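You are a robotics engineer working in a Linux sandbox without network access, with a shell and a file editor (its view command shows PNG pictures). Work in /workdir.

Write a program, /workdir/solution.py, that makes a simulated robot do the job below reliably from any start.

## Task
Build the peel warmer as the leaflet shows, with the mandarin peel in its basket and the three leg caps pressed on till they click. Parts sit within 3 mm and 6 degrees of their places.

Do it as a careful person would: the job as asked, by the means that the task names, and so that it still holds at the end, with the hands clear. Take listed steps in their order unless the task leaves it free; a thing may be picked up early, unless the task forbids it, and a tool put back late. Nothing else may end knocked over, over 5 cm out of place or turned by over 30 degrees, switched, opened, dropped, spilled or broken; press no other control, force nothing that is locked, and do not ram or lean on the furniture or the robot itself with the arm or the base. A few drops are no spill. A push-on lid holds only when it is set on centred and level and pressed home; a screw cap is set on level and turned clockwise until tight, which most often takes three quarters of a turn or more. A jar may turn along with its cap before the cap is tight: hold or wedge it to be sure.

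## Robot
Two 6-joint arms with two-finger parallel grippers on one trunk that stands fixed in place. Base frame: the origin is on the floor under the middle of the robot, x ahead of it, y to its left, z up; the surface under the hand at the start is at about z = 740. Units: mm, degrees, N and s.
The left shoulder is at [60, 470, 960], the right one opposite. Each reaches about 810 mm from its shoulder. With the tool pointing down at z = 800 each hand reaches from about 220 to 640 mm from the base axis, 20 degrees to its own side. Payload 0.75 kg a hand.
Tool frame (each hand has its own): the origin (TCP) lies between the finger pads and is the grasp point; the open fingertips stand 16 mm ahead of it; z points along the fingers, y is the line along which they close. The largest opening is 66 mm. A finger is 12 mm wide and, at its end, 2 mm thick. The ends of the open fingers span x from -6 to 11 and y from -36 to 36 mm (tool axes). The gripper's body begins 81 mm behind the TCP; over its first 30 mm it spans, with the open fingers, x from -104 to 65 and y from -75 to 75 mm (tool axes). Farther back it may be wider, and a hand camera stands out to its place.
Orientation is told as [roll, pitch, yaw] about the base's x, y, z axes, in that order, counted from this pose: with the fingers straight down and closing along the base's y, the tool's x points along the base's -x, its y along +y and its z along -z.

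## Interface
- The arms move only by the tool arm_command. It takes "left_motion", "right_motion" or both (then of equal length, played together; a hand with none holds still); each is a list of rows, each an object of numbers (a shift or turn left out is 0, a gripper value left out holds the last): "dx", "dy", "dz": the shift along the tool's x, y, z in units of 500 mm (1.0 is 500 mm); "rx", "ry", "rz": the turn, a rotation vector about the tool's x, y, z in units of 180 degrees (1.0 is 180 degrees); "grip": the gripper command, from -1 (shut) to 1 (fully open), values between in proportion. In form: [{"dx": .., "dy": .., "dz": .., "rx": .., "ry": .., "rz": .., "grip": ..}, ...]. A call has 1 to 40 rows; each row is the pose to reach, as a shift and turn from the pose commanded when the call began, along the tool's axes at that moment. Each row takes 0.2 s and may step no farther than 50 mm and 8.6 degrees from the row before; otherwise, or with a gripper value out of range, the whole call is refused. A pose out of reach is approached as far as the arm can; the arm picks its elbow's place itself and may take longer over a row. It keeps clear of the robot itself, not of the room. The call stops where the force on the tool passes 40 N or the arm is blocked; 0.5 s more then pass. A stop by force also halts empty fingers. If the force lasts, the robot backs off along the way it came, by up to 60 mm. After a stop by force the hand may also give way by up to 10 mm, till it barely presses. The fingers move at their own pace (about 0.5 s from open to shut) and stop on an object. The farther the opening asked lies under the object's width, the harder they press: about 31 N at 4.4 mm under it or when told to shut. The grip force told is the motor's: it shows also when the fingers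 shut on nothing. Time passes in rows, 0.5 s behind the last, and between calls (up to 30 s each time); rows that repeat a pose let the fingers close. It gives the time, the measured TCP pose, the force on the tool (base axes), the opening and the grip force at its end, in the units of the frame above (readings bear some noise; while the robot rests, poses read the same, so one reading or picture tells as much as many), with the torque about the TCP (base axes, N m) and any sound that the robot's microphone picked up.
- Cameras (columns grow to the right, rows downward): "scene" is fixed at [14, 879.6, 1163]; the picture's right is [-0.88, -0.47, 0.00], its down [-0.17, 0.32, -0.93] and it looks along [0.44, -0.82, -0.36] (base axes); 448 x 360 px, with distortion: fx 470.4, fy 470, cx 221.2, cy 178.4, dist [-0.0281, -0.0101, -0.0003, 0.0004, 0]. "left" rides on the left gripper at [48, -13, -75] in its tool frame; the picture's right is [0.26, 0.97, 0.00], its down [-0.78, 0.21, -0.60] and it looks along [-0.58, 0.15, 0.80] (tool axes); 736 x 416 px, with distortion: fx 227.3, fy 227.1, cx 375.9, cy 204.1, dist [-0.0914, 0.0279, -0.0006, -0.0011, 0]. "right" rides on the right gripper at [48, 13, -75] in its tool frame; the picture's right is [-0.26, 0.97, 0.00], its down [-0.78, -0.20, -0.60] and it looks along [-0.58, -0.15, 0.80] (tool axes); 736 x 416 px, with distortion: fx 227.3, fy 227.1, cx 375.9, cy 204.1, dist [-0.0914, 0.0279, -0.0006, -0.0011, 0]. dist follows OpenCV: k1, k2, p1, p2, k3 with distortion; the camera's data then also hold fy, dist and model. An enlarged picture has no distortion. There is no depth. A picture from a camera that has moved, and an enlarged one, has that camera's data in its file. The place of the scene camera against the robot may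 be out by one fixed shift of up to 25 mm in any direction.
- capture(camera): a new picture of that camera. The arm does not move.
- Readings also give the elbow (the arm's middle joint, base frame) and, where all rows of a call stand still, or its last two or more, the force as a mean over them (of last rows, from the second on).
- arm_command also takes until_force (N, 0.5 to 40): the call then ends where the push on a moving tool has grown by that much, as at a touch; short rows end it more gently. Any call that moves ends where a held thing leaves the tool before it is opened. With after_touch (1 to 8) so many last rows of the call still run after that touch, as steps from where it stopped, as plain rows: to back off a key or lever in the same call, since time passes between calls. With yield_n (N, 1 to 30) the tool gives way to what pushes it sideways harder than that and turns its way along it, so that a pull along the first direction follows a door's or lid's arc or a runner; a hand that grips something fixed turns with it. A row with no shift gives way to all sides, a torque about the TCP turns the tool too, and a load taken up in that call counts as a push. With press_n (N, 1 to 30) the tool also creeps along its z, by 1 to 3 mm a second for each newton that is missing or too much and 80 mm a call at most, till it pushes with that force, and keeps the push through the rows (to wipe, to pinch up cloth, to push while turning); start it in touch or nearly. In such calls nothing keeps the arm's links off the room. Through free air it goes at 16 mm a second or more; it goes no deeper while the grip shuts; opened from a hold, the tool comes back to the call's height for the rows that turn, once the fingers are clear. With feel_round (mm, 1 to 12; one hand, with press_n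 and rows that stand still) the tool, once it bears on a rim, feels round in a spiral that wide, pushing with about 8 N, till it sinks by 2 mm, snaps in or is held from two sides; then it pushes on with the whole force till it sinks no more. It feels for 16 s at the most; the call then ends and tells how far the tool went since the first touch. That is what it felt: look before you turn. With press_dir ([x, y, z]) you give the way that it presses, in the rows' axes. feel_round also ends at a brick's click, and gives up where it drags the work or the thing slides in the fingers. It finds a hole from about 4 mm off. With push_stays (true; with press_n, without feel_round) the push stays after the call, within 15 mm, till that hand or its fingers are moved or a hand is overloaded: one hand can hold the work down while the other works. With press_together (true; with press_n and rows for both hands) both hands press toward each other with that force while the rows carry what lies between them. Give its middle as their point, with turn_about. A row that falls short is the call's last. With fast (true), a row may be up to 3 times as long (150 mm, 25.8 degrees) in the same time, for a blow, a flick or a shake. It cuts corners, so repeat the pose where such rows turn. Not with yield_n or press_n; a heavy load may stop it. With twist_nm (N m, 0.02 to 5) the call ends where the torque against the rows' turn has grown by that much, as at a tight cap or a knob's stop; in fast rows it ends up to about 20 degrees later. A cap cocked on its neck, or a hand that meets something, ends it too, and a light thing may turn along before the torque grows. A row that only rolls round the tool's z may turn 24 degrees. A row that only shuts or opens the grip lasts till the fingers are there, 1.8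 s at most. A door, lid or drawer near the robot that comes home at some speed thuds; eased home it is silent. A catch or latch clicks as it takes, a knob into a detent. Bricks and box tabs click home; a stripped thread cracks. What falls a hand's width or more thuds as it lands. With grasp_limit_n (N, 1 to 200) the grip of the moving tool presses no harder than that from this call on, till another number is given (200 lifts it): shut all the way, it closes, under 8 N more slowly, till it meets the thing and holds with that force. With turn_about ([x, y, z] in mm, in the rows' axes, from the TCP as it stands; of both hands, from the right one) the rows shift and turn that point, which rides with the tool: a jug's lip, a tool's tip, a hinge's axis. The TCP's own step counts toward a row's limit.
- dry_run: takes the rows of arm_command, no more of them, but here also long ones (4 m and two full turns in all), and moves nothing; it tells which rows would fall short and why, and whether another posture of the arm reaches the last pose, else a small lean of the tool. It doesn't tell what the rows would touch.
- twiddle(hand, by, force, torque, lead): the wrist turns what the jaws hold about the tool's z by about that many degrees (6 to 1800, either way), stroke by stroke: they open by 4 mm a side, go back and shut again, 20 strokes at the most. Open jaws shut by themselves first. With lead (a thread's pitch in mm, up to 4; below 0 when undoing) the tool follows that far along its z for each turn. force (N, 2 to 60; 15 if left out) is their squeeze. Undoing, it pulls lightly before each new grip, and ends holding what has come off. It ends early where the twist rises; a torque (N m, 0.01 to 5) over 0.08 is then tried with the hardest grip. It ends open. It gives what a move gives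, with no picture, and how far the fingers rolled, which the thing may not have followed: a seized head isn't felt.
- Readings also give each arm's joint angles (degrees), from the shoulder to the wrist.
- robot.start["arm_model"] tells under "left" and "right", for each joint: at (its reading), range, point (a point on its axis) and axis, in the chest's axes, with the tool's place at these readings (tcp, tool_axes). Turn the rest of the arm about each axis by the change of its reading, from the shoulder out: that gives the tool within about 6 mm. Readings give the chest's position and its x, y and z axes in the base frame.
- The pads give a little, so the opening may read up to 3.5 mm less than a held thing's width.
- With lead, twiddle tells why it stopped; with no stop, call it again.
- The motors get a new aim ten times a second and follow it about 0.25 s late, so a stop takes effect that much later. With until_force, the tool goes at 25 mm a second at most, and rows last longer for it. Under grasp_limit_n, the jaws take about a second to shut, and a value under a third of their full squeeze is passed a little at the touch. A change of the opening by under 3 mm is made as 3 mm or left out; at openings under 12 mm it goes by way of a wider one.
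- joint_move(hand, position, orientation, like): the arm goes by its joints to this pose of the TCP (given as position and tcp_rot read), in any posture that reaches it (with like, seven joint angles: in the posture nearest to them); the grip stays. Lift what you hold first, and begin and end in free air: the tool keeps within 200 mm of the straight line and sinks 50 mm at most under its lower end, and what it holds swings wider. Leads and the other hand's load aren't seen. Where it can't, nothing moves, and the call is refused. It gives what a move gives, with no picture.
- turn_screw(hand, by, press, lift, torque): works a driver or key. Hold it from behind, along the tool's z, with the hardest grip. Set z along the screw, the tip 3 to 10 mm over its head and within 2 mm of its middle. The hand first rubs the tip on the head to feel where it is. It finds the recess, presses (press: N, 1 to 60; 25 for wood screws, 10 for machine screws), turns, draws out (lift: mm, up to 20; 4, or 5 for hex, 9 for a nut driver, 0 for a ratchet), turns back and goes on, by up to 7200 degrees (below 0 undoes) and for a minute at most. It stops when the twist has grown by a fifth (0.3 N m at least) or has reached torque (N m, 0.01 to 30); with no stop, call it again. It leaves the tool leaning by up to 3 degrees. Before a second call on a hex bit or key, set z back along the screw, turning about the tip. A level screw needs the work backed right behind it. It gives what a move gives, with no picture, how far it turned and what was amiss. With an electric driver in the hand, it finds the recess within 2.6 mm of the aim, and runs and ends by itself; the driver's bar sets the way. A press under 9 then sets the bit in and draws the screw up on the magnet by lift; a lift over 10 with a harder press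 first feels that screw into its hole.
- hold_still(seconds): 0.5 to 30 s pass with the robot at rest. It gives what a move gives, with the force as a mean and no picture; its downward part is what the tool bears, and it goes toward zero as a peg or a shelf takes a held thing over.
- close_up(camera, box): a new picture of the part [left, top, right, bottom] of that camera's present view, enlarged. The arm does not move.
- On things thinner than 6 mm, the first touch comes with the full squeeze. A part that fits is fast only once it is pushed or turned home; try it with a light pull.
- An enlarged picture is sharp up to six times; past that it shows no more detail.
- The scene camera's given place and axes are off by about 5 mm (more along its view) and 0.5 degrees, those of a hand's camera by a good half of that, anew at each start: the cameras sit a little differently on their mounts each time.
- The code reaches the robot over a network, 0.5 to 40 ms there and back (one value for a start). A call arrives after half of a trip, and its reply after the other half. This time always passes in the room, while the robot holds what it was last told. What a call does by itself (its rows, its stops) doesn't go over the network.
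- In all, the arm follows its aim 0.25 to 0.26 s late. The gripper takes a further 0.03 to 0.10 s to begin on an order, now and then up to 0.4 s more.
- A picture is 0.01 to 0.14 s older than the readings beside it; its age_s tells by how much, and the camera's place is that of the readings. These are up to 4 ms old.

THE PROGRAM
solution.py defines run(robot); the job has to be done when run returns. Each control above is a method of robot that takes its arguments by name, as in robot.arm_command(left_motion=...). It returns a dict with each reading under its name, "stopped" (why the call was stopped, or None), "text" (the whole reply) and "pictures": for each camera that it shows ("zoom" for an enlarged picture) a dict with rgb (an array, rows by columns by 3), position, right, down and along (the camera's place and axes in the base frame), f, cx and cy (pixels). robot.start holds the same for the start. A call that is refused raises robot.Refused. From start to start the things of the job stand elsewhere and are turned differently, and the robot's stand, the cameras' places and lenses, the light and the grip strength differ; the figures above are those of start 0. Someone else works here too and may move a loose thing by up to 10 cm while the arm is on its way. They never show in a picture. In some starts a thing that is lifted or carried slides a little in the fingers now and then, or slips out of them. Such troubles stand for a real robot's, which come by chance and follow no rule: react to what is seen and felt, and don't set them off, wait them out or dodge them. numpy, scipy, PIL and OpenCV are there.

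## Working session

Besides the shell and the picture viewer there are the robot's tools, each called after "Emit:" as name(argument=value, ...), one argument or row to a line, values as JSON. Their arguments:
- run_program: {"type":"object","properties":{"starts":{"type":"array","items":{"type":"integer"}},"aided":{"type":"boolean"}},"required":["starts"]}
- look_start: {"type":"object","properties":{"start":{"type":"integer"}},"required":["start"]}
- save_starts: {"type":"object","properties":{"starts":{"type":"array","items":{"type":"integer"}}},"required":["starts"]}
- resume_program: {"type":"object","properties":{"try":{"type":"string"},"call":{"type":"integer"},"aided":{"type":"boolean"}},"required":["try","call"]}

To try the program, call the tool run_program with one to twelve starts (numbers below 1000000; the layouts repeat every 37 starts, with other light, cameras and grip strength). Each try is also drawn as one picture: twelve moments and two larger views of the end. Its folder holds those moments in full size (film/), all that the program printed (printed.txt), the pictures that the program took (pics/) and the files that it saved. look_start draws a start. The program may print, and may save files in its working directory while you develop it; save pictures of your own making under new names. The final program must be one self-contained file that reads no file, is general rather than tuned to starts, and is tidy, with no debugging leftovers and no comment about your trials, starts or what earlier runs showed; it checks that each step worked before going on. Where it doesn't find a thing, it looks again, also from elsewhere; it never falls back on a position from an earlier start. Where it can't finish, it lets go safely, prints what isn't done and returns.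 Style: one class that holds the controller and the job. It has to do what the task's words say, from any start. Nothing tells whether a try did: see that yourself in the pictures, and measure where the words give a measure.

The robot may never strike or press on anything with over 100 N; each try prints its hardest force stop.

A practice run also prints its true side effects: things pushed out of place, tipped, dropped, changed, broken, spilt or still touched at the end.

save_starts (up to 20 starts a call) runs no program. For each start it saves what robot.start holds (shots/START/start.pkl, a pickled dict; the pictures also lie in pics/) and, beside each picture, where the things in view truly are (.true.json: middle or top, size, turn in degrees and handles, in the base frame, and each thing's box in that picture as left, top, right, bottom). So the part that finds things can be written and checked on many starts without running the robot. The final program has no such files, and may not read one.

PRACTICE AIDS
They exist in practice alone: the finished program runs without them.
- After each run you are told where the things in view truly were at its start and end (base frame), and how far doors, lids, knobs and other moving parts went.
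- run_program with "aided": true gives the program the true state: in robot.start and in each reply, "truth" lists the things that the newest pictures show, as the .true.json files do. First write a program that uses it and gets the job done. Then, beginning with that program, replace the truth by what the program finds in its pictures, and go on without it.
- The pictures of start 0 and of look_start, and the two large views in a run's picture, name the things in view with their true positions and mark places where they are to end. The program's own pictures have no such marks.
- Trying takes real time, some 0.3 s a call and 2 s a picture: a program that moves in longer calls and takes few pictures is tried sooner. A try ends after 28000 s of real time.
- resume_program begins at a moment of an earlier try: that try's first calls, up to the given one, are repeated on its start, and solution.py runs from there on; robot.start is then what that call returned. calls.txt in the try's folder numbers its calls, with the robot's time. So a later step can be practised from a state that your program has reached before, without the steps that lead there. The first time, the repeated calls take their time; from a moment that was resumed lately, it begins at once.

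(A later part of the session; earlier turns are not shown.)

```bash
cd /workdir && ls && wc -l src/*.py tools/* scratch/x7.py && cat tools/mk.sh && cat scratch/x7.py && ls runs | tail -30
```

```text
pics
runs
scratch
shots
solution.py
src
start0
tools
   82 src/a_geom.py
  274 src/b_vis.py
   52 src/c_shapes.py
  117 src/c_tint.py
   76 src/d_grip.py
  142 src/d_kin.py
  133 src/e_ctl.py
  250 src/f_look.py
  117 src/f_plan.py
  234 src/g_act.py
   99 tools/dev.py
   30 tools/exp2.py
   58 tools/explib.py
   50 tools/hooks.py
   29 tools/kin.py
    3 tools/mk.sh
   16 tools/mont.py
   13 tools/summ.py
    9 tools/truth.py
    4 scratch/x7.py
 1788 total
#!/bin/bash
# mk.sh extra.py : development build
cd /workdir; cat src/[a-y]_*.py tools/hooks.py "$@" > solution.py
def run(robot):
    r,j=spy(robot)
    try: j.build()
    finally: r.save(); print('cpu',time.process_time())
009_start22
010_start0
011_start0
012_start22
013_start22
014_start11
014_start17
014_start2
014_start23
014_start27
014_start29
014_start30
014_start36
014_start4
014_start5
014_start6
014_start7
015_start29
015_start5
016_start22
016_start9
```

```bash
cd /workdir && cat src/a_geom.py src/b_vis.py
```

```text
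from itertools import product
from types import SimpleNamespace as Record

import cv2
import numpy as np
from scipy.optimize import least_squares
from scipy.spatial import ConvexHull
from scipy.spatial.transform import Rotation

EX, EY, EZ = np.eye(3)


def unit(v):
    v = np.asarray(v, float)
    return v / np.maximum(np.linalg.norm(v, axis=-1, keepdims=True), 1e-9)


def turn(vector):
    """Rotation matrix of a rotation vector (radians)."""
    return cv2.Rodrigues(np.asarray(vector, float))[0]


def turn_vector(matrix):
    return Rotation.from_matrix(matrix).as_rotvec()


def swing(a, b):
    """The shortest rotation that takes direction a to direction b."""
    axis = np.cross(unit(a), unit(b))
    if np.linalg.norm(axis) < 1e-9:
        axis = 1e-9 * np.cross(a, [0.3, 0.5, 0.8])
    return turn(axis / np.linalg.norm(axis) * np.radians(angle(a, b)))


def angle(a, b):
    return np.degrees(np.arccos(np.clip(unit(a) @ unit(b), -1, 1)))


def pose(position=(0, 0, 0), rotation=np.eye(3)):
    result = np.eye(4)
    result[:3, :3], result[:3, 3] = rotation, position
    return result


def inverse(frame):
    return pose(-frame[:3, :3].T @ frame[:3, 3], frame[:3, :3].T)


def apply(frame, points):
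    return np.asarray(points, float) @ frame[:3, :3].T + frame[:3, 3]


def shifted(frame, shift):
    return pose(frame[:3, 3] + shift, frame[:3, :3])


def nudged(frame, twist):
    """A frame shifted by twist[:3] and turned about its origin by twist[3:]."""
    return pose(frame[:3, 3] + twist[:3], turn(twist[3:]) @ frame[:3, :3])


def twist_to(start, goal):
    return np.r_[goal[:3, 3] - start[:3, 3], turn_vector(goal[:3, :3] @ start[:3, :3].T)]


def about_z(degrees):
    return turn(EZ * np.radians(degrees))


def angle_of(frame):
    return np.degrees(np.linalg.norm(turn_vector(frame[:3, :3])))


def heading(frame):
    return np.degrees(np.arctan2(frame[1, 0], frame[0, 0]))


def nearest_third(frame, other):
    """Of the three like-looking turns of a frame about its axis, the one nearest to another frame."""
    return frame @ pose(rotation=about_z(120 * np.round(heading(inverse(frame) @ other) / 120)))




WIDE_BLUR = (8, 5, 3, 2, 1.3, 1.0)


def shape(*lathes, clear=False):
    """A solid made of lathes: each is a list of axis places and a closed, anticlockwise
    (radius, height) outline. A third number in a corner weighs its edge in pictures."""
    faces, corners = [], []
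    for places, outline in lathes:
        points = np.array([p[:2] for p in outline], float)
        ahead = np.roll(points, -1, axis=0)
        normal = unit((ahead - points)[:, ::-1] * [1, -1])
        for place in places:
            for k, corner in enumerate(outline):
                if points[k, 0] > 0 or ahead[k, 0] > 0:
                    faces.append([*place, *points[k], *ahead[k], *normal[k]])
                if points[k, 0] > 0:
                    weight = corner[2] if len(corner) > 2 else 0.0
                    corners.append([*place, *points[k], *normal[k - 1], *normal[k], weight])
    faces = np.array(faces)
    radius = (np.hypot(faces[:, 0], faces[:, 1]) + faces[:, 2]).max()
    hull = [(x + r * np.cos(a), y + r * np.sin(a), z) for x, y, r, z, *_ in corners for a in np.arange(0, 6.2, 0.39)]
    return Record(faces=faces, corners=np.array(corners), hull=np.array(hull), skin=skin(faces), wire=None,
                  clear=clear, radius=radius, height=faces[:, 3].max())


def skin(faces, count=40):
    """Points spread evenly over the top and the sides of a solid."""
    ox, oy, r0, z0, r1, z1 = faces[faces[:, 7] > -0.5].T[:6]
    area = np.r_[0, np.cumsum(np.hypot(r1 - r0, z1 - z0) * (r0 + r1))]
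    share, k = np.modf(np.interp((np.arange(count) + 0.5) / count * area[-1], area, np.arange(len(area))))
    k, phi = k.astype(int), 2.4 * np.arange(count)
    r = r0[k] + share * (r1 - r0)[k]
    return np.c_[ox[k] + r * np.cos(phi), oy[k] + r * np.sin(phi), z0[k] + share * (z1 - z0)[k]]


def hidden_by_solid(solid, frame, points, eye):
    """Which points a solid hides from the eye: rays against the cones of its faces."""
    local = inverse(frame)
    points, eye = apply(local, points), apply(local, eye)
    length = np.linalg.norm(eye - points, axis=1)[:, None]
    ray = (eye - points) / length
    ox, oy, r0, z0, r1, z1 = solid.faces.T[:6]
    dr, dz = r1 - r0, z1 - z0
    x, y, z = points[:, :1] - ox, points[:, 1:2] - oy, points[:, 2:] - z0
    vx, vy, vz = ray[:, :1], ray[:, 1:2], ray[:, 2:]
    edge = r0 * dz + z * dr
    a = (vx * vx + vy * vy) * dz * dz - (vz * dr) ** 2 + 1e-12
    b = (x * vx + y * vy) * dz * dz - edge * vz * dr
    c = (x * x + y * y) * dz * dz - edge * edge
    root = np.sqrt(np.maximum(b * b - a * c, 0))
    hidden = np.zeros(len(points), bool)
    for t in ((-b - root) / a, (-b + root) / a):
        u, w = np.hypot(x + t * vx, y + t * vy) - r0, z + t * vz
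        along = (u * dr + w * dz) / (dr * dr + dz * dz)
        on_face = (np.abs(u * dz - w * dr) < 1e-3 * np.hypot(dr, dz)) & (along >= 0) & (along <= 1)
        hidden |= (on_face & (t > 0.8) & (t < length)).any(axis=1)
    return hidden


def hidden_by_hull(planes, points, eye):
    """Which points a convex body (rows of n.x + d <= 0) hides from the eye."""
    start = points @ planes[:, :3].T + planes[:, 3]
    slope = (eye - points) @ planes[:, :3].T + 1e-12
    t = -start / slope
    enter = np.where(slope < 0, t, 0).max(axis=1)
    return np.maximum(enter, 0) < np.minimum(np.where(slope > 0, t, 1).min(axis=1), 1)


def outline(solid, frame, eye, spacing):
    """Points, tangents and weights along the edges that a solid shows to the eye,
    in the solid's frame. Nothing of a clear solid hides its own edges."""
    if solid.wire:
        return solid.wire
    local_eye = apply(inverse(frame), eye)
    points, tangents, weights = [], [], []
    for ox, oy, r, z, ar, az, br, bz, crease in solid.corners:
        phi = np.linspace(0, 2 * np.pi, max(12, int(2 * np.pi * r / spacing)), endpoint=False)
        out = np.c_[np.cos(phi), np.sin(phi), 0 * phi]
        ring = out * r + [ox, oy, z]
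        sight = local_eye - ring
        radial = (sight * out).sum(axis=1)
        first, second = ar * radial + az * sight[:, 2] > 0, br * radial + bz * sight[:, 2] > 0
        convex = ar * bz - az * br > 0
        weight = np.where(first != second, float(convex), crease * (first | solid.clear))
        points.append(ring)
        tangents.append(np.c_[-out[:, 1], out[:, 0], 0 * phi])
        weights.append(weight)
    for ox, oy, r0, z0, r1, z1, nr, nz in solid.faces[solid.faces[:, 6] > 0.05]:
        x, y, z = local_eye - [ox, oy, z0]
        cosine = (r0 - nz * z / nr) / max(np.hypot(x, y), 1e-6)
        count = int(round(np.hypot(r1 - r0, z1 - z0) / spacing))
        if abs(cosine) < 1 and count:
            for phi in np.arctan2(y, x) + np.arccos(cosine) * np.array([-1, 1]):
                out = np.array([np.cos(phi), np.sin(phi), 0])
                step = out * (r1 - r0) + EZ * (z1 - z0)
                points.append(out * r0 + [ox, oy, z0] + (np.arange(count)[:, None] + 0.5) / count * step)
                tangents.append(np.tile(unit(step), (count, 1)))
                weights.append(np.ones(count))
    points, tangents, weights = (np.concatenate(x) for x in (points, tangents, weights))
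    keep = weights > 0
    if not solid.clear:
        keep[keep] = ~hidden_by_solid(solid, np.eye(4), points[keep], local_eye)
    return points[keep], tangents[keep], weights[keep]


def project(view, points):
    """Pixels and depths of points in a view."""
    local = (np.asarray(points, float) - view.frame[:3, 3]) @ view.frame[:3, :3]
    depth = np.maximum(local[..., 2:], 1.0)
    return local[..., :2] / depth * view.f + view.centre, local[..., 2]


def inside(view, pixels, margin=3):
    size = np.array(view.rgb.shape[1::-1])
    return ((pixels > margin) & (pixels < size - 1 - margin)).all(axis=-1)


def visible_edges(view, solid, frame, spacing, others=()):
    """The outline of a solid, less what lies outside the view or behind other things."""
    eye = view.frame[:3, 3]
    points, tangents, weights = outline(solid, frame, eye, spacing)
    world = apply(frame, points)
    pixels, depth = project(view, world)
    keep = inside(view, pixels) & (depth > 20)
    for planes in view.fingers:
        keep &= ~hidden_by_hull(planes, world, eye)
    for other in others:
        if keep.any() and not other.solid.clear:
            keep[keep] = ~hidden_by_solid(other.solid, other.frame, world[keep], eye)
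    return points[keep], tangents[keep], weights[keep]


def sample(image, pixels):
    pixels = pixels.astype(np.float32)
    return cv2.remap(image, pixels[..., 0], pixels[..., 1], cv2.INTER_LINEAR, borderMode=cv2.BORDER_REPLICATE)


def edge_normals(view, world, tangents):
    pixels = project(view, world)[0]
    along = unit(project(view, world + 0.1 * tangents)[0] - pixels)
    return pixels, along[:, ::-1] * [1, -1]


def edge_peaks(view, pixels, normals, reach):
    """Offsets and strengths (0 to 1) of the colour steps on each point's normal."""
    offsets = np.arange(-reach - 2, reach + 3.0)
    line = pixels[:, None] + offsets[:, None] * normals[:, None]
    along = (normals[:, ::-1] * [1, -1])[:, None]
    strips = [sample(view.smooth, line + k * along) for k in (-2, -1, 0, 1, 2)]
    profile = np.mean(strips, axis=0)
    step = np.linalg.norm(profile[:, 2:] - profile[:, :-2], axis=2)
    sideways = np.linalg.norm(strips[3] + strips[4] - strips[0] - strips[1], axis=2)[:, 2:-2] / 3
    before, here, after = step[:, :-2], step[:, 1:-1], step[:, 2:]
    noise = view.noise * (profile[:, 2:-2].mean(axis=2) + 25)
    peak = (here > before) & (here >= after) & (here > 0.5 * noise)
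    exact = offsets[2:-2] + 0.5 * (before - after) / np.minimum(before - 2 * here + after, -1e-9) * peak
    return exact, peak * here ** 2 / (here ** 2 + noise ** 2 + 9 * sideways ** 2)


def twist_rows(view, world, origin, normals):
    """How far each point's picture moves along its normal with a twist about the origin."""
    pixels, depth = project(view, world)
    rays = (pixels - view.centre) / view.f
    pull = np.c_[normals, -(normals * rays).sum(axis=1)] @ view.frame[:3, :3].T * (view.f / depth)[:, None]
    return np.c_[pull, np.cross(world - origin, pull)]


def refine(views, solid, frame, slack, others=(), blur=(5, 3, 2, 1.3, 1.0)):
    """Fit a solid's pose to the edges in some views. Slack holds the spread (mm, degrees) that the
    starting pose is trusted to. Gives the pose, the share of edges found and the fit's information."""
    start, prior = frame, np.diag(1 / np.repeat([slack[0], np.radians(slack[1])], 3) ** 2)
    found, information, count = 0.0, prior, 0
    for sigma in blur:
        tracks = []
        for view in views:
            scale = view.f / np.linalg.norm(frame[:3, 3] - view.frame[:3, 3])
            points, tangents, weights = visible_edges(view, solid, frame, 5 / scale, others)
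            if len(points) > 12:
                pixels, normals = edge_normals(view, apply(frame, points), tangents @ frame[:3, :3].T)
                tracks.append((view, points, weights, pixels, normals,
                               *edge_peaks(view, pixels, normals, int(2.5 * sigma + 2))))
        if not tracks:
            return Record(frame=start, found=0.0, information=prior, count=0)
        for _ in range(4):
            information, gradient, hits, count = prior.copy(), prior @ twist_to(frame, start), 0.0, 0.0
            for view, points, weights, pixels, normals, offsets, strength in tracks:
                world = apply(frame, points)
                gaps = offsets - ((project(view, world)[0] - pixels) * normals).sum(axis=1)[:, None]
                match = strength * np.exp(-0.5 * (gaps / sigma) ** 2)
                total = match.sum(axis=1)
                trust = weights * total / (total + 0.25)
                rows = twist_rows(view, world, frame[:3, 3], normals)
                information += rows.T @ (rows * trust[:, None]) / (4 * sigma) ** 2
                gradient += rows.T @ (trust * (match * gaps).sum(axis=1) / (total + 1e-9)) / (4 * sigma) ** 2
                hits += weights @ match.max(axis=1)
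                count += weights.sum()
            frame = nudged(frame, np.linalg.solve(information, gradient))
            found = hits / count
    return Record(frame=frame, found=found, information=information, count=count)


def make_view(picture, frame, fingers=()):
    """A picture without distortion, ready for edge search."""
    rgb = np.ascontiguousarray(picture["rgb"])
    if "dist" in picture:
        lens = np.array([[picture["f"], 0, picture["cx"]], [0, picture["fy"], picture["cy"]], [0, 0, 1]])
        plain = lens.copy()
        plain[1, 1] = picture["f"]
        rgb = cv2.undistort(rgb, lens, np.asarray(picture["dist"]), None, plain)
    smooth = cv2.GaussianBlur(rgb.astype(np.float32), (0, 0), 0.8)
    tone = np.log(smooth + 25)
    grain = np.median(np.linalg.norm(tone[::4, 2::4] - tone[::4, :-2:4], axis=2))
    return Record(rgb=rgb, smooth=smooth, tone=tone, noise=max(0.025, 2.0 * grain), frame=frame, f=picture["f"],
                  centre=np.array([picture["cx"], picture["cy"]]), fingers=fingers)


def zoom_box(picture, camera, point, radius):
    """The part of a camera's wide picture that holds a ball."""
    centre = apply(inverse(camera), point)
    side = unit(np.cross(centre, EY))
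    ring = [centre + radius * turn(unit(centre) * a) @ side for a in np.arange(12) * np.pi / 6]
    lens = np.array([[picture["f"], 0, picture["cx"]], [0, picture["fy"], picture["cy"]], [0, 0, 1]])
    pixels = cv2.projectPoints(np.array(ring), np.zeros(3), np.zeros(3), lens, np.asarray(picture["dist"]))[0][:, 0]
    size = np.array(picture["rgb"].shape[1::-1], float)
    half = size / 2 * np.clip((np.ptp(pixels, axis=0) / size).max(), 1 / 6, 1)
    middle = np.clip((pixels.min(axis=0) + pixels.max(axis=0)) / 2, half, size - half)
    return [int(round(x)) for x in np.r_[middle - half, middle + half]]


def edge_maps(view, shrink, spread):
    """For eight directions, how well an edge with that normal lies near each pixel of a shrunk view."""
    tone = cv2.GaussianBlur(view.tone, (0, 0), 0.4 * shrink) if shrink > 1 else view.tone
    gx, gy = (cv2.Sobel(tone, cv2.CV_32F, *d, scale=0.25 * max(1, 0.6 * shrink)) for d in ((1, 0), (0, 1)))
    size = (tone.shape[1] // shrink, tone.shape[0] // shrink)
    xx, xy, yy = (cv2.resize(m.sum(axis=2)[:size[1] * shrink, :size[0] * shrink], size, interpolation=cv2.INTER_AREA)
                  for m in (gx * gx, gx * gy, gy * gy))
    power = xx + yy + 1e-9
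    maps = []
    for phi in np.arange(8) * np.pi / 8:
        across = (xx * np.cos(phi) ** 2 + 2 * xy * np.cos(phi) * np.sin(phi) + yy * np.sin(phi) ** 2) / power
        match = (across ** 6 * power / (power + (2 * view.noise) ** 2)).astype(np.float32)
        maps.append(cv2.GaussianBlur(match, (0, 0), spread))
    maps = np.array(maps)
    return maps - 0.7 * maps.mean(axis=0)


def search(view, solid, frames, reach, others=(), keep=4):
    """Slide each trial pose across the view by up to reach (mm) and give the best few places."""
    eye = view.frame[:3, 3]
    distance = np.linalg.norm(frames[0][:3, 3] - eye)
    shrink = int(np.clip(round(view.f / distance * solid.radius / 45), 1, 4))
    maps = edge_maps(view, shrink, 1.0)
    cell = shrink * distance / view.f
    half = int(reach / cell) + 1
    padded = np.pad(maps, ((0, 0), (half, half), (half, half)))
    results = []
    for frame in frames:
        points, tangents, weights = visible_edges(view, solid, frame, 3 * cell, others)
        if len(points) < 12:
            continue
        pixels, normals = edge_normals(view, apply(frame, points), tangents @ frame[:3, :3].T)
        bins = np.round(np.arctan2(normals[:, 1], normals[:, 0]) * 8 / np.pi).astype(int) % 8
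        cells = np.minimum(((pixels + 0.5) / shrink).astype(int), np.array(maps.shape[:0:-1]) - 1)
        score = np.zeros((2 * half + 1, 2 * half + 1), np.float32)
        for (u, v), k, weight in zip(cells, bins, weights):
            score += weight * padded[k, v:v + 2 * half + 1, u:u + 2 * half + 1]
        v, u = np.unravel_index(score.argmax(), score.shape)
        middle = apply(frame, EZ * solid.height / 2)
        pixel = project(view, middle)[0] + shrink * np.array([u - half, v - half])
        ray = view.frame[:3, :3] @ np.r_[(pixel - view.centre) / view.f, 1]
        results.append((score.max() / (weights.sum() + 10), shifted(frame, eye + ray * project(view, middle)[1] - middle)))
    return [frame for _, frame in sorted(results, key=lambda r: -r[0])[:keep]]
```

```bash
cd /workdir && cat src/c_shapes.py src/c_tint.py
```

```text
AXIS = [(0, 0)]
SOCKETS = [(62 * np.cos(a), 62 * np.sin(a)) for a in np.radians([0, 120, 240])]
SHAPES = {
    "base": shape((AXIS, [(0, 0), (79.8, 0), (79.8, 10, .3), (78.2, 12, .3), (0, 12)]),
                  (SOCKETS, [(5.1, 12), (11.9, 12, .3), (10.4, 30, .7), (6, 30, .5), (5.1, 28.6, .7)]),
                  (AXIS, [(0, 12), (3.6, 12, .5), (3.6, 15.6), (2.5, 17.5), (0, 17.5)]),
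                  (AXIS, [(29.9, 12), (33.8, 12), (33.8, 15.2), (32.8, 16.2), (30.9, 16.2), (29.9, 15.2)])),
    "holder": shape((AXIS, [(4.5, 0), (23.5, 0), (24, .6), (24, 12, .4), (21, 12, .5), (20, 11, .5), (20, 7, .3),
                            (4.5, 7, 1)])),
    "tealight": shape((AXIS, [(0, 0), (18, 0), (19, 1), (19, 15.2), (18.75, 16, 1), (0, 16)])),
    "chimney": shape((AXIS, [(25.9, 0, 1), (29, 0, 1), (29, 52.1, 1), (25.9, 52.1, 1)]), clear=True),
    "leg": shape((AXIS, [(0, 0), (2.5, 0), (4.5, 3), (4.5, 17), (7.5, 17), (7.5, 99, 1), (4, 99), (4, 116), (2, 119),
                         (0, 119)])),
    "stand": shape((AXIS, [(5.1, 0), (13.5, 0), (11, 17, .5), (5.1, 17, .5)])),
    "ring": shape((AXIS, [(42.9, .9), (43.8, 0), (54.2, 0), (54.2, 8, .5), (43.8, 8, .3), (42.9, 7.1, .3)]),
                  (SOCKETS, [(4.9, 0), (10.7, 0), (10.7, 8, .3), (4.9, 8, .8)])),
    "cap": shape((AXIS, [(4.3, 0, .7), (7.65, 0, .3), (9, 2.3, .3), (9, 10.5, .5), (7.1, 14.7, .5), (3, 17.85, .5),
                         (0, 17.85), (0, 13), (4.3, 13)])),
    "pot": shape((AXIS, [(0, 0), (36.9, 0), (40.4, 1.5), (41.9, 5), (41.9, 38), (50, 38, .3), (50, 40.4, .7),
                         (41.9, 40.4, .3), (41.9, 55.5, 1), (39.15, 55.5, 1), (39.15, 2.3, .4), (0, 2.3)])),
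    "basket": shape((AXIS, [(0, 0), (30.1, 0), (30.1, 22.4), (37.1, 29.4), (37.1, 36.3), (43, 36.3), (43, 49, 1),
                            (40.3, 49, 1), (40.3, 38.8, .3), (35.1, 38.8, .7), (35.1, 31, .7), (28.1, 24, .7),
                            (28.1, 2), (0, 2)])),
    "peel": shape((AXIS, [(12.5, 0), (15.3, 0), (17.4, 5), (18, 10), (17.4, 15), (15.3, 20, 1), (12.5, 20, 1),
                          (15, 10)])),
    "lid": shape((AXIS, [(0, 0), (39.2, 0), (39.6, 5.3, 1), (26.3, 11.5, .4), (5.8, 14.3), (5.8, 19.7), (7.9, 19.7),
                         (10, 21.7), (10, 30.6, .5), (8, 32.8, .5), (0, 32.8)])),
}


def part(name, materials, hold, width, squeeze, mate, seat, entry):
    return Record(name=name, materials=materials, hold=hold, width=width, squeeze=squeeze, mate=mate, seat=seat,
                  entry=entry, gap=min(7, (66 - width) / 2))


# In the leaflet's order. Where the fingers hold a part (radius, height), its width there and the squeeze it bears;
# the part that it goes onto, the height of its seat, and how far above the seat it first meets anything.
PARTS = {
    "base": part("base", ["black"], (0, 25), 22, 200, None, 0, 0),
    "holder": part("tealight holder", ["teal"], (0, 10), 48, 20, "base", 12, 6),
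    "tealight": part("tealight", ["white"], (0, 13.5), 38, 8, "holder", 19, 5),
    "chimney": part("glass chimney", ["grey", "white"], (0, 42), 58, 15, "base", 12, 24),
    "leg": part("leg", ["brass"], (0, 82), 15, 200, "base", 13, 17),
    "ring": part("pot ring", ["black"], (48.5, 7.5), 11.3, 200, "base", 112, 20),
    "cap": part("leg cap", ["red"], (0, 8.5), 18, 200, "leg", 120, 12),
    "pot": part("copper pot", ["copper"], (40.5, 49), 2.8, 200, "ring", 82, 38),
    "basket": part("steeping basket", ["grey", "white"], (41.6, 47), 2.7, 200, "pot", 101.2, 36),
    "peel": part("mandarin peel", ["orange", "copper"], (0, 13), 34, 4, "basket", 103.2, 47),
    "lid": part("copper lid", ["copper"], (0, 27), 20, 200, "basket", 140, 10),
}

# Warmth, greenness and lightness against the table's wood (logarithmic): the mean, then the spread.
MATERIALS = {
    "wood": ((-0.02, 0.0, -0.05), (0.12, 0.03, 0.3)),
    "board": ((-1.05, -0.05, -0.25), (0.11, 0.03, 0.35)),
    "teal": ((-1.0, 0.2, -0.1), (0.2, 0.08, 0.35)),
    "white": ((-0.45, -0.03, 0.55), (0.1, 0.03, 0.2)),
    "grey": ((-0.55, -0.05, 0.0), (0.22, 0.04, 0.25)),
    "black": ((-0.55, -0.05, -0.7), (0.17, 0.035, 0.28)),
    "brass": ((0.2, 0.2, -0.6), (0.6, 0.14, 0.3)),
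    "copper": ((0.6, -0.1, -0.25), (0.45, 0.06, 0.45)),
    "orange": ((1.2, 0.2, -0.2), (0.5, 0.22, 0.25)),
    "red": ((0.35, -0.42, -0.45), (0.25, 0.1, 0.25)),
}


def in_the_clear(view, points):
    """The pixels of some points, and which of them lie in the view clear of the shut gripper."""
    pixels, depth = project(view, points)
    ray = (pixels - view.centre) / view.f
    return pixels, inside(view, pixels) & (depth > 50) & (ray[..., 1] < 0.3 * ray[..., 0] ** 2 - 0.27)


def wood_colour(view, table_points):
    pixels, seen = in_the_clear(view, table_points)
    colours = sample(view.smooth, pixels[seen][None, ::7])[0]
    warm = colours[:, 0] > 1.3 * colours[:, 2]
    return np.median(colours[warm], axis=0) if warm.sum() > 30 else None


def material_maps(view, wood):
    """For each material, how likely each pixel shows it."""
    red, green, blue = cv2.split(np.log(view.smooth / wood.astype(np.float32) + 0.1))
    traits = red - blue, green - (red + blue) / 2, (red + green + blue) / 3
    odds = {name: np.exp(-0.5 * sum(((t - m) / s) ** 2 for t, m, s in zip(traits, mean, spread))) / spread[0] / spread[1]
            for name, (mean, spread) in MATERIALS.items()}
    total = sum(odds.values()) + 1e-3
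    return {name: chance / total for name, chance in odds.items()}


def table_mask(floor):
    """The table's part of a picture: the hull round its largest stretches of wood and board."""
    count, labels, stats, _ = cv2.connectedComponentsWithStats(cv2.dilate((floor > 0.6).astype(np.uint8), np.ones((7, 7))))
    mask = np.zeros(floor.shape, np.float32)
    if count > 1:
        cv2.fillConvexPoly(mask, cv2.convexHull(cv2.findNonZero(np.uint8(labels == 1 + stats[1:, 4].argmax()))), 1)
    return mask


def silhouette(view, thing):
    """The pixels that a thing covers."""
    mask = np.zeros(view.rgb.shape[:2], np.uint8)
    pixels, depth = project(view, apply(thing.frame, thing.solid.hull))
    if depth.min() > 20:
        cv2.fillConvexPoly(mask, cv2.convexHull(np.round(pixels).astype(np.int32)), 1)
    return cv2.dilate(mask, np.ones((5, 5))) > 0


def coverage(view, chances, points):
    """The mean chance over each row of points, and the share of them that is in view."""
    pixels, seen = in_the_clear(view, points)
    return (sample(chances, pixels) * seen).sum(axis=1) / np.maximum(seen.sum(axis=1), 1), seen.mean(axis=1)


def likeness(view, chances, free, solid, rotation, places):
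    """How much a solid, with free table round it, seems to have its middle at each place."""
    body = (solid.skin - EZ * solid.height / 2) @ rotation.T
    share, seen = coverage(view, chances, places[:, None] + body)
    phi = np.arange(16) * np.pi / 8
    around = (np.hypot(body[:, 0], body[:, 1]).max() + 12) * np.c_[np.cos(phi), np.sin(phi), 0 * phi]
    around[:, 2] = body[:, 2].min()
    return share * coverage(view, free, places[:, None] + around)[0] ** 2 * (seen > 0.85)


def attitudes(kind, fallen=False):
    """The ways in which a part may rest, in groups, each with how far off (degrees) it may be:
    upright, aslant on an edge, on its side, upside down."""
    spins = [about_z(a) for a in (range(0, 120, 12) if kind in ("base", "ring") else [0])]

    def tipped(degrees, count):
        return [turn(about_z(a) @ EY * np.radians(degrees)) @ spin for a in np.arange(count) * 360 / count for spin in spins]

    if len(spins) > 1:
        return [(spins, 5)] + fallen * [(tipped(12, 5), 8)]
    aslant = [(tipped(12, 6) + tipped(25, 8), 6)] if fallen or kind not in ("leg", "cap") else []
    over = [(tipped(90, 18), 4), (tipped(180, 1), 1)] if fallen or kind == "cap" else []
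    return [(spins, 2 if aslant else 0.5)] + aslant + over


def middle_of(thing):
    return apply(thing.frame, EZ * thing.solid.height / 2)


def tilt_of(frame):
    return angle(frame[:3, 2], EZ)


def cap_end_agrees(view, frame):
    """Whether the end of a cap that faces the view is dark if it is the hollow one, and light if it is the top."""
    solid = SHAPES["cap"]
    facing = unit(view.frame[:3, 3] - frame[:3, 3]) @ frame[:3, 2]
    end = np.array([(0, 0, 0), (2, 0, 0), (-2, 0, 0), (0, 2, 0), (0, -2, 0)]) + EZ * solid.height * (facing > 0)
    end, body = (sample(view.smooth, project(view, apply(frame, p))[0][None])[0, :, 0] for p in (end, solid.skin))
    return abs(facing) < 0.45 or (end.mean() < 0.65 * np.percentile(body, 70)) == (facing < 0)


def recognise(view, kind, middle, reach, others=(), fallen=False, depths=(1,)):
    """The best fit of a part, at rest in any way, with its middle seen near a point."""
    solid, eye, fits = SHAPES[kind], view.frame[:3, 3], []
    for rotations, slack in attitudes(kind, fallen):
        trials = [pose(eye + (middle - eye) * depth - rotation[:, 2] * solid.height / 2, rotation)
                  for rotation in rotations for depth in depths]
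        for trial in search(view, solid, trials, reach, others, keep=3):
            fit = refine([view], solid, trial, (6, slack), others, WIDE_BLUR)
            fit.merit = fit.found * fit.count ** 0.3 * (0.7 if kind == "cap" and not cap_end_agrees(view, fit.frame) else 1)
            fits.append(fit)
    return max(fits, key=lambda fit: fit.merit, default=None)
```

```bash
cd /workdir && cat src/d_grip.py src/d_kin.py src/e_ctl.py
```

```text
def finger_section(z, x_low, x_high, thickness):
    """Corners of a finger's cross-section, with y counted outward from the pad at the tip. The pads toe in."""
    inner = 0.102 * (16 - z)
    return [(x, y, z) for x in (x_low, x_high) for y in (inner, inner + thickness)]


def block(x, y, z):
    return [(a, b, c) for a in x for b in y for c in z]


def cloud(corners, spacing):
    """Points over the outside of a body between two four-cornered sections."""
    first, second = np.reshape(corners, (2, 2, 2, 3)).astype(float)
    counts = [int(np.ceil(np.linalg.norm(d, axis=-1).max() / spacing)) + 1
              for d in (second - first, np.r_[first[1] - first[0], second[1] - second[0]], second[:, 1] - second[:, 0])]
    u, v, w = (g.reshape(-1, 1) for g in np.meshgrid(*(np.linspace(0, 1, n) for n in counts)))
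    box = first[..., None, :] * (1 - u) + second[..., None, :] * u
    side = box[0] * (1 - v) + box[1] * v
    points = (side[0] * (1 - w) + side[1] * w)[(np.c_[u, v, w] % 1 == 0).any(axis=1)]
    return np.c_[points, np.full(len(points), 0.3 * spacing)]


TIP, KNUCKLE = finger_section(16, -5.03, 5.03, 1.63), finger_section(-5, -12.7, 9, 9.2)
WAIST, BULGE = finger_section(-33, -23, 14.3, 18.8), finger_section(-44, -27, 22, 23.5)
ROOT, SLIDER = finger_section(-56, -28, 22, 25), finger_section(-76, -23, 16, 23)
FINGER = np.r_[cloud(TIP + KNUCKLE, 3) - [0, 0, 0, 0.9], cloud(KNUCKLE + WAIST, 7), cloud(BULGE + SLIDER, 14)]
BODY = np.concatenate([cloud(block(*box), 16) for box in (
    ((-23, 18), (-78, 78), (-76, -105)), ((22, 60), (-22, 22), (-70, -92)), ((-104, -30), (-26, 26), (-90, -130)),
    ((-26, 26), (-26, 26), (-110, -230)))])


def tip_offset(opening):
    return max(0.0, opening / 2 - 0.1)


def both_fingers(points, opening):
    outward = np.array(points, float)
    outward[:, 1] += tip_offset(opening)
    mirrored = outward.copy()
    mirrored[:, 1] *= -1
    return outward, mirrored


def finger_hulls(tool, opening, margin=1.0):
    """The fingers as convex bodies that hide things from the hand's camera."""
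    return [ConvexHull(apply(tool, corners)).equations - [0, 0, 0, margin]
            for piece in (TIP + WAIST, WAIST + BULGE + ROOT + SLIDER) for corners in both_fingers(piece, opening)]


def finger_wire(opening, eye):
    """The straight edges of both fingers that the hand's camera sees."""
    apex, fork = (-1.33, 1.8, -1.55), [(5.25, 5.35, -36.3), (-17.8, 6.4, -46.6)]
    ends = [(TIP[0], TIP[2]), (TIP[0], WAIST[0]), (TIP[2], WAIST[2]), (TIP[3], WAIST[3]), (apex, fork[0]), (apex, fork[1])]
    points, tangents = [], []
    for a, b in np.array(ends, float):
        steps = np.arange(0.5, np.linalg.norm(b - a), 0.8)[:, None]
        for side, sign in zip(both_fingers(a + steps * unit(b - a), opening), (1, -1)):
            points.append(side)
            tangents.append(np.tile(unit(b - a) * [1, sign, 1], (len(side), 1)))
    points, tangents = np.concatenate(points), np.concatenate(tangents)
    seen = ~np.any([hidden_by_hull(hull, points, eye) for hull in finger_hulls(np.eye(4), opening, -0.15)], axis=0)
    return Record(wire=(points[seen], tangents[seen], np.ones(seen.sum())), radius=25.0, height=20.0)


def distance_to(solid, frame, points):
    """Signed distances from points to a solid."""
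    local = apply(inverse(frame), points)
    ox, oy, r0, z0, r1, z1 = solid.faces.T[:6]
    dr, dz = r1 - r0, z1 - z0
    u, w = np.hypot(local[:, :1] - ox, local[:, 1:2] - oy) - r0, local[:, 2:] - z0
    along = np.clip((u * dr + w * dz) / (dr * dr + dz * dz), 0, 1)
    distance = np.hypot(u - along * dr, w - along * dz).min(axis=1)
    beneath = ((u >= 0) != (u >= dr)) & ((u * dz - w * dr) * dr > 0)
    return np.where((beneath * np.sign(dr)).sum(axis=1) < 0, -distance, distance)


BOARD = 8.0
PAD = 11.0
CELL = 2.0
GRID = np.stack(np.meshgrid(np.arange(200, 800, CELL), np.arange(-800, 800, CELL), [0], indexing="ij"), -1)[:, :, 0]
FOUND = 0.4
SURVEY_SPOTS = ([(350, 300, 0), (530, 280, 0)], [(430, 110, 30), (430, 480, -30)], [(620, 220, 30), (310, 130, -20)],
                [(590, 480, 0), (310, 520, 30)], [(450, 660, 0), (600, 30, -20)])
HANDS = ("left", "right")
TOOL_DOWN = np.diag([-1.0, 1.0, -1.0])
JOINT_LOW = np.radians([-150, -60, 8, -168, 8, -168])
JOINT_HIGH = np.radians([150, 78, 150, 168, 120, 168])
TRIM_SPREAD = np.r_[[3.0] * 6, 0.1, 0.15, 0.4, 0.4, [3.5] * 3, [0.4] * 3]
STIFFNESS = 1000 * np.degrees([3.0, 4.5, 4.0, 2.0, 2.0, 2.0])
REVERSAL_ERROR = np.array([0.4, 1.6, 1.3, 0.25, 0.25, 0.0])
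SIGHTING_SPREAD = np.r_[[0.3] * 3, np.radians([0.12] * 3)]


def about_y(radians):
    return turn(EY * radians)


def leaning(azimuth, lean):
    """Tool axes with the fingers leaning toward an azimuth, the camera behind them."""
    return about_z(azimuth) @ about_y(-np.radians(lean)) @ TOOL_DOWN


def bearing(arm, point):
    return np.degrees(np.arctan2(point[1] - arm.shoulder[1], point[0] - arm.shoulder[0]))


def chain(arm, q):
    """The tool's pose at some joint angles, with each joint's axis and a point on it."""
    waist = turn(EZ * q[0])
    upper, fore = waist @ about_y(q[1]), waist @ about_y(q[1] + q[2])
    rolled = fore @ turn(EZ * q[3])
    hand = rolled @ about_y(q[4]) @ turn(EZ * q[5])
    elbow = arm.shoulder + arm.links[0] * upper[:, 2]
    wrist = elbow + arm.links[1] * fore[:, 2]
    axes = np.array([EZ, waist[:, 1], waist[:, 1], fore[:, 2], rolled[:, 1], hand[:, 2]])
    points = np.array([arm.shoulder, arm.shoulder, elbow, wrist, wrist, wrist])
    return pose(wrist + arm.links[2] * hand[:, 2], hand), axes, points


def forward(arm, q):
    return chain(arm, q)[0]


def jacobian(arm, q, point):
    """The twist of the hand about a point, for each joint's turn."""
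    _, axes, points = chain(arm, q)
    return np.vstack([np.cross(axes, point - points).T, axes.T])


def solve_joints(arm, frame):
    """Joint angles for a tool pose, with the elbow up and the wrist bent down."""
    upper, fore, tool = arm.links
    x, y, z = frame[:3, 3] - tool * frame[:3, 2] - arm.shoulder
    bend = np.arccos(np.clip((x * x + y * y + z * z - upper ** 2 - fore ** 2) / (2 * upper * fore), -1, 1))
    waist = np.arctan2(y, x)
    shoulder = np.arctan2(np.hypot(x, y), z) - np.arctan2(fore * np.sin(bend), upper + fore * np.cos(bend))
    rest = (turn(EZ * waist) @ about_y(shoulder + bend)).T @ frame[:3, :3]
    return np.array([waist, shoulder, bend, np.arctan2(rest[1, 2], rest[0, 2]),
                     np.arccos(np.clip(rest[2, 2], -1, 1)), np.arctan2(rest[2, 1], -rest[2, 0])])


def weight_torques(arm, q):
    """About how hard (N m) the links' weight turns each joint."""
    tool, axes, points = chain(arm, q)
    centres = np.array([(points[1] + points[2]) / 2, (points[2] + points[3]) / 2, tool[:3, 3] - 110 * tool[:3, 2]])
    carried = np.array([[1, 1, 1], [0, 1, 1], [0, 0, 1], [0, 0, 1]])
    levers = carried @ centres - carried.sum(axis=1)[:, None] * points[1:5]
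    return np.r_[0, 0.009 * (axes[1:5, 1] * levers[:, 0] - axes[1:5, 0] * levers[:, 1]), 0]


def joint_errors(arm, q, trim):
    """How far the links stand from the motors' readings: an offset, and a sag under their weight."""
    return np.radians(trim[:6] + np.r_[0, trim[6:10], 0] * weight_torques(arm, q))


def lag(arm, q):
    """How far friction and weight keep the aims from the joints, going backward and going forward."""
    load = weight_torques(arm, q)[1]
    return np.radians([[-0.07, -0.19 - 0.21 * load, -0.95, -0.16, -0.2, -0.17],
                       [0.07, 0.05 - 0.05 * load, -0.05, 0.16, 0.2, 0.17]])


def camera_mount(arm, trim):
    return arm.mount @ pose(trim[10:13], turn(np.radians(trim[13:16])))


def camera_at(arm, q, trim):
    return forward(arm, q + joint_errors(arm, q, trim)) @ camera_mount(arm, trim)


def tool_at(arm, q):
    """Where the fingers truly are at these readings."""
    return camera_at(arm, q, arm.trim) @ inverse(arm.eye)


def joints_for(arm, tool):
    """The readings at which the fingers truly have this pose."""
    links = solve_joints(arm, tool @ arm.eye @ inverse(camera_mount(arm, arm.trim)))
    return links - joint_errors(arm, links - np.radians(arm.trim[:6]), arm.trim)


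def strain(q):
    """How awkward a posture is; infinite past the joints' ends."""
    if (q < JOINT_LOW).any() or (q > JOINT_HIGH).any():
        return np.inf
    _, _, elbow, roll, pitch, spin = np.abs(np.degrees(q))
    return (max(0, 45 - elbow) / 12) ** 2 + (max(0, 30 - pitch) / 8) ** 2 + (max(0, elbow - 125) / 12) ** 2 \
        + (roll / 90) ** 2 + (max(0, spin - 120) / 25) ** 2 + (max(0, pitch - 105) / 8) ** 2


def fine_step(arm, tool, point, slack=1.0):
    """The joints' step toward a tool pose, judged at a point of the tool. A joint that would have to turn back
    through its play stays still if the others can make up for it. Slack is how little the height matters."""
    now = tool_at(arm, arm.q)
    weights = np.array([1, 1, 1 / slack, 35, 35, 35])
    error = weights * np.r_[apply(tool, point) - apply(now, point), twist_to(now, tool)[3:]]
    rows = weights[:, None] * jacobian(arm, arm.q, apply(now, point))
    best = (np.inf, None)
    for free in product((True, False), repeat=5):
        free, step = np.array(free + (True,)), np.zeros(6)
        step[free] = np.linalg.lstsq(rows[:, free], error, rcond=1e-3)[0]
        cost = ((rows @ step - error) ** 2).sum() + (REVERSAL_ERROR[step * arm.way < 0] ** 2).sum()
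        best = min(best, (cost, step), key=lambda option: option[0])
    return best[1]


def grasp(kind, lean, side, azimuth, lying=False):
    """The tool's pose in a part's frame: across the part, or on its wall at one side."""
    radius, height = PARTS[kind].hold
    if lying and kind != "leg":
        height = min(height, 0.4 * SHAPES[kind].height)
    return pose(rotation=about_z(azimuth)) @ pose([0, side * radius, height], leaning(0, lean)) @ pose(-PAD * EZ)


def backed(tool, distance):
    return tool @ pose(-distance * EZ)


class PeelWarmerJob:
    """The arm controller and the job."""

    def __init__(self, robot):
        self.robot = robot
        self.arms = {hand: self.describe_arm(hand) for hand in HANDS}
        self.table = 740.0
        self.ground = np.full(GRID.shape[:2], np.nan)
        self.leaflet = None
        self.sightings = []
        self.parts = [Record(kind=kind, solid=SHAPES[kind], frame=None, grip=None, home=None, last=None, fallen=False,
                             share=0.0, place=None, **vars(PARTS[kind]))
                      for kind in PARTS for _ in range(3 if kind in ("leg", "cap") else 1)]
        self.base = self.parts[0]
        self.stands = []
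        self.read(robot.start)

    @property
    def things(self):
        """All that is known to be on the table."""
        return [thing for thing in self.parts + self.stands if thing.frame is not None]

    # ---- Arms

    def describe_arm(self, hand):
        start = self.robot.start
        model = start["arm_model"][hand]
        shoulder, elbow, wrist = (np.array(model["point"][k]) for k in (1, 3, 5))
        links = np.linalg.norm([elbow - shoulder, wrist - elbow, model["tcp"] - wrist], axis=1)
        mount = inverse(self.read_pose(start, hand)) @ self.picture_pose(start["pictures"][hand])
        return Record(hand=hand, shoulder=shoulder + start["chest position"], links=links, mount=mount, eye=mount,
                      trim=np.zeros(16), aim=None, way=np.zeros(6), opening=66.0, held=None, wood=None, parked=False)

    @staticmethod
    def read_pose(reading, hand):
        rotation = Rotation.from_euler("xyz", reading[hand + "_tcp_rot"], degrees=True).as_matrix()
        return pose(reading[hand + "_position"], rotation @ TOOL_DOWN)

    @staticmethod
    def picture_pose(picture):
        axes = np.array([picture["right"], picture["down"], picture["along"]]).T
        return pose(picture["position"], Rotation.from_matrix(axes).as_matrix())

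    def read(self, reading):
        for hand, arm in self.arms.items():
            self.set_joints(arm, solve_joints(arm, self.read_pose(reading, hand)))
            arm.width = reading[hand + "_gripper_width"]
            arm.force = np.array(reading[hand + "_ft_force"])
        return reading

    @staticmethod
    def set_joints(arm, q):
        arm.q = q
        if arm.held:
            arm.held.frame = tool_at(arm, q) @ arm.held.grip

    def take_aim(self, arm):
        """Give the motors a known aim at the arm's present place."""
        aim = forward(arm, arm.q + lag(arm, arm.q).mean(axis=0))
        angles = Rotation.from_matrix(aim[:3, :3] @ TOOL_DOWN).as_euler("xyz", degrees=True)
        self.read(self.robot.joint_move(hand=arm.hand, position=aim[:3, 3].tolist(), orientation=angles.tolist()))
        arm.aim = solve_joints(arm, aim)

    def send(self, arm, aims, pace=45.0, rest=2, **options):
        """Lead the motors through some joint aims, at most pace (mm) in a row, and let them rest."""
        rows, last, arm.parked = [], arm.aim, False
        for aim in aims:
            count = 1
            while True:
                steps = [last + (aim - last) * k / count for k in range(count + 1)]
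                frames = [forward(arm, q) for q in steps]
                moves = np.array([twist_to(a, b) for a, b in zip(frames, frames[1:])])
                excess = max(np.linalg.norm(moves[:, :3], axis=1).max() / pace,
                             np.degrees(np.linalg.norm(moves[:, 3:], axis=1).max()) / 8,
                             np.degrees(np.abs(aim - last).max()) / count / 12)
                if excess <= 1:
                    break
                count = int(np.ceil(count * excess))
            rows += steps[1:]
            last = aim
        rows += [last] * rest
        while rows:
            origin, batch = inverse(forward(arm, arm.aim)), []
            for q in rows[:40]:
                step = origin @ forward(arm, q)
                if batch and angle_of(step) > 150:
                    break
                values = np.r_[step[:3, 3] / 500, turn_vector(step[:3, :3]) / np.pi, arm.opening / 33 - 1]
                batch.append(dict(zip(("dx", "dy", "dz", "rx", "ry", "rz", "grip"), values.tolist())))
            reply = self.read(self.robot.arm_command(**{arm.hand + "_motion": batch}, **options))
            arm.aim, rows = rows[len(batch) - 1], rows[len(batch):]
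            if reply["stopped"]:
                arm.aim = arm.q
                raise RuntimeError(reply["stopped"])
        return reply

    def drive(self, arm, path, pace=45.0, rest=2):
        """Bring the readings along a joint path. Each aim leads its joint by the lag that friction causes."""
        aims, last, lead = [], arm.q, np.clip(arm.aim - arm.q, *lag(arm, arm.q))
        for q in path:
            way = np.clip((q - last) / np.radians(0.1), -1, 1)
            backward, onward = lag(arm, q)
            lead = lead + np.abs(way) * (np.where(way > 0, onward, backward) - lead)
            aims.append(q + lead)
            arm.way, last = np.where(np.abs(way) > 0.5, np.sign(way), arm.way), q
        return self.send(arm, aims, pace, rest)

    def steer(self, arm, tool, point=PAD * EZ, slack=1.0, push=0.0):
        """One small, exact step toward a tool pose, with a further push (N) straight down if asked."""
        step = fine_step(arm, tool, point, slack)
        step += push * -jacobian(arm, arm.q, apply(tool, point))[2] / STIFFNESS
        play = 0.7 * np.ptp(lag(arm, arm.q), axis=0) * np.sign(step) * (step * arm.way < 0)
        arm.way = np.where(step != 0, np.sign(step), arm.way)
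        reply = self.send(arm, [arm.aim + step + play], pace=6, rest=1)
        return apply(tool_at(arm, arm.q), point) - apply(tool, point), reply

    def settle(self, arm, tool, point=PAD * EZ, within=(0.4, 1.5)):
        """Steer a point of the tool to its place, within some millimetres sideways and in height."""
        for _ in range(6):
            miss = apply(tool_at(arm, arm.q), point) - apply(tool, point)
            if np.hypot(*miss[:2]) < within[0] and abs(miss[2]) < within[1]:
                break
            self.steer(arm, tool, point, within[1] / within[0])

    def relax(self, arm):
        """Stop pushing."""
        self.send(arm, [arm.q + np.clip(arm.aim - arm.q, *lag(arm, arm.q))], rest=1)

    def set_fingers(self, arm, opening, squeeze=200):
        arm.opening = float(min(opening, 66))
        self.send(arm, [], rest=3 if opening else 8 if squeeze < 30 else 5, grasp_limit_n=squeeze)
```

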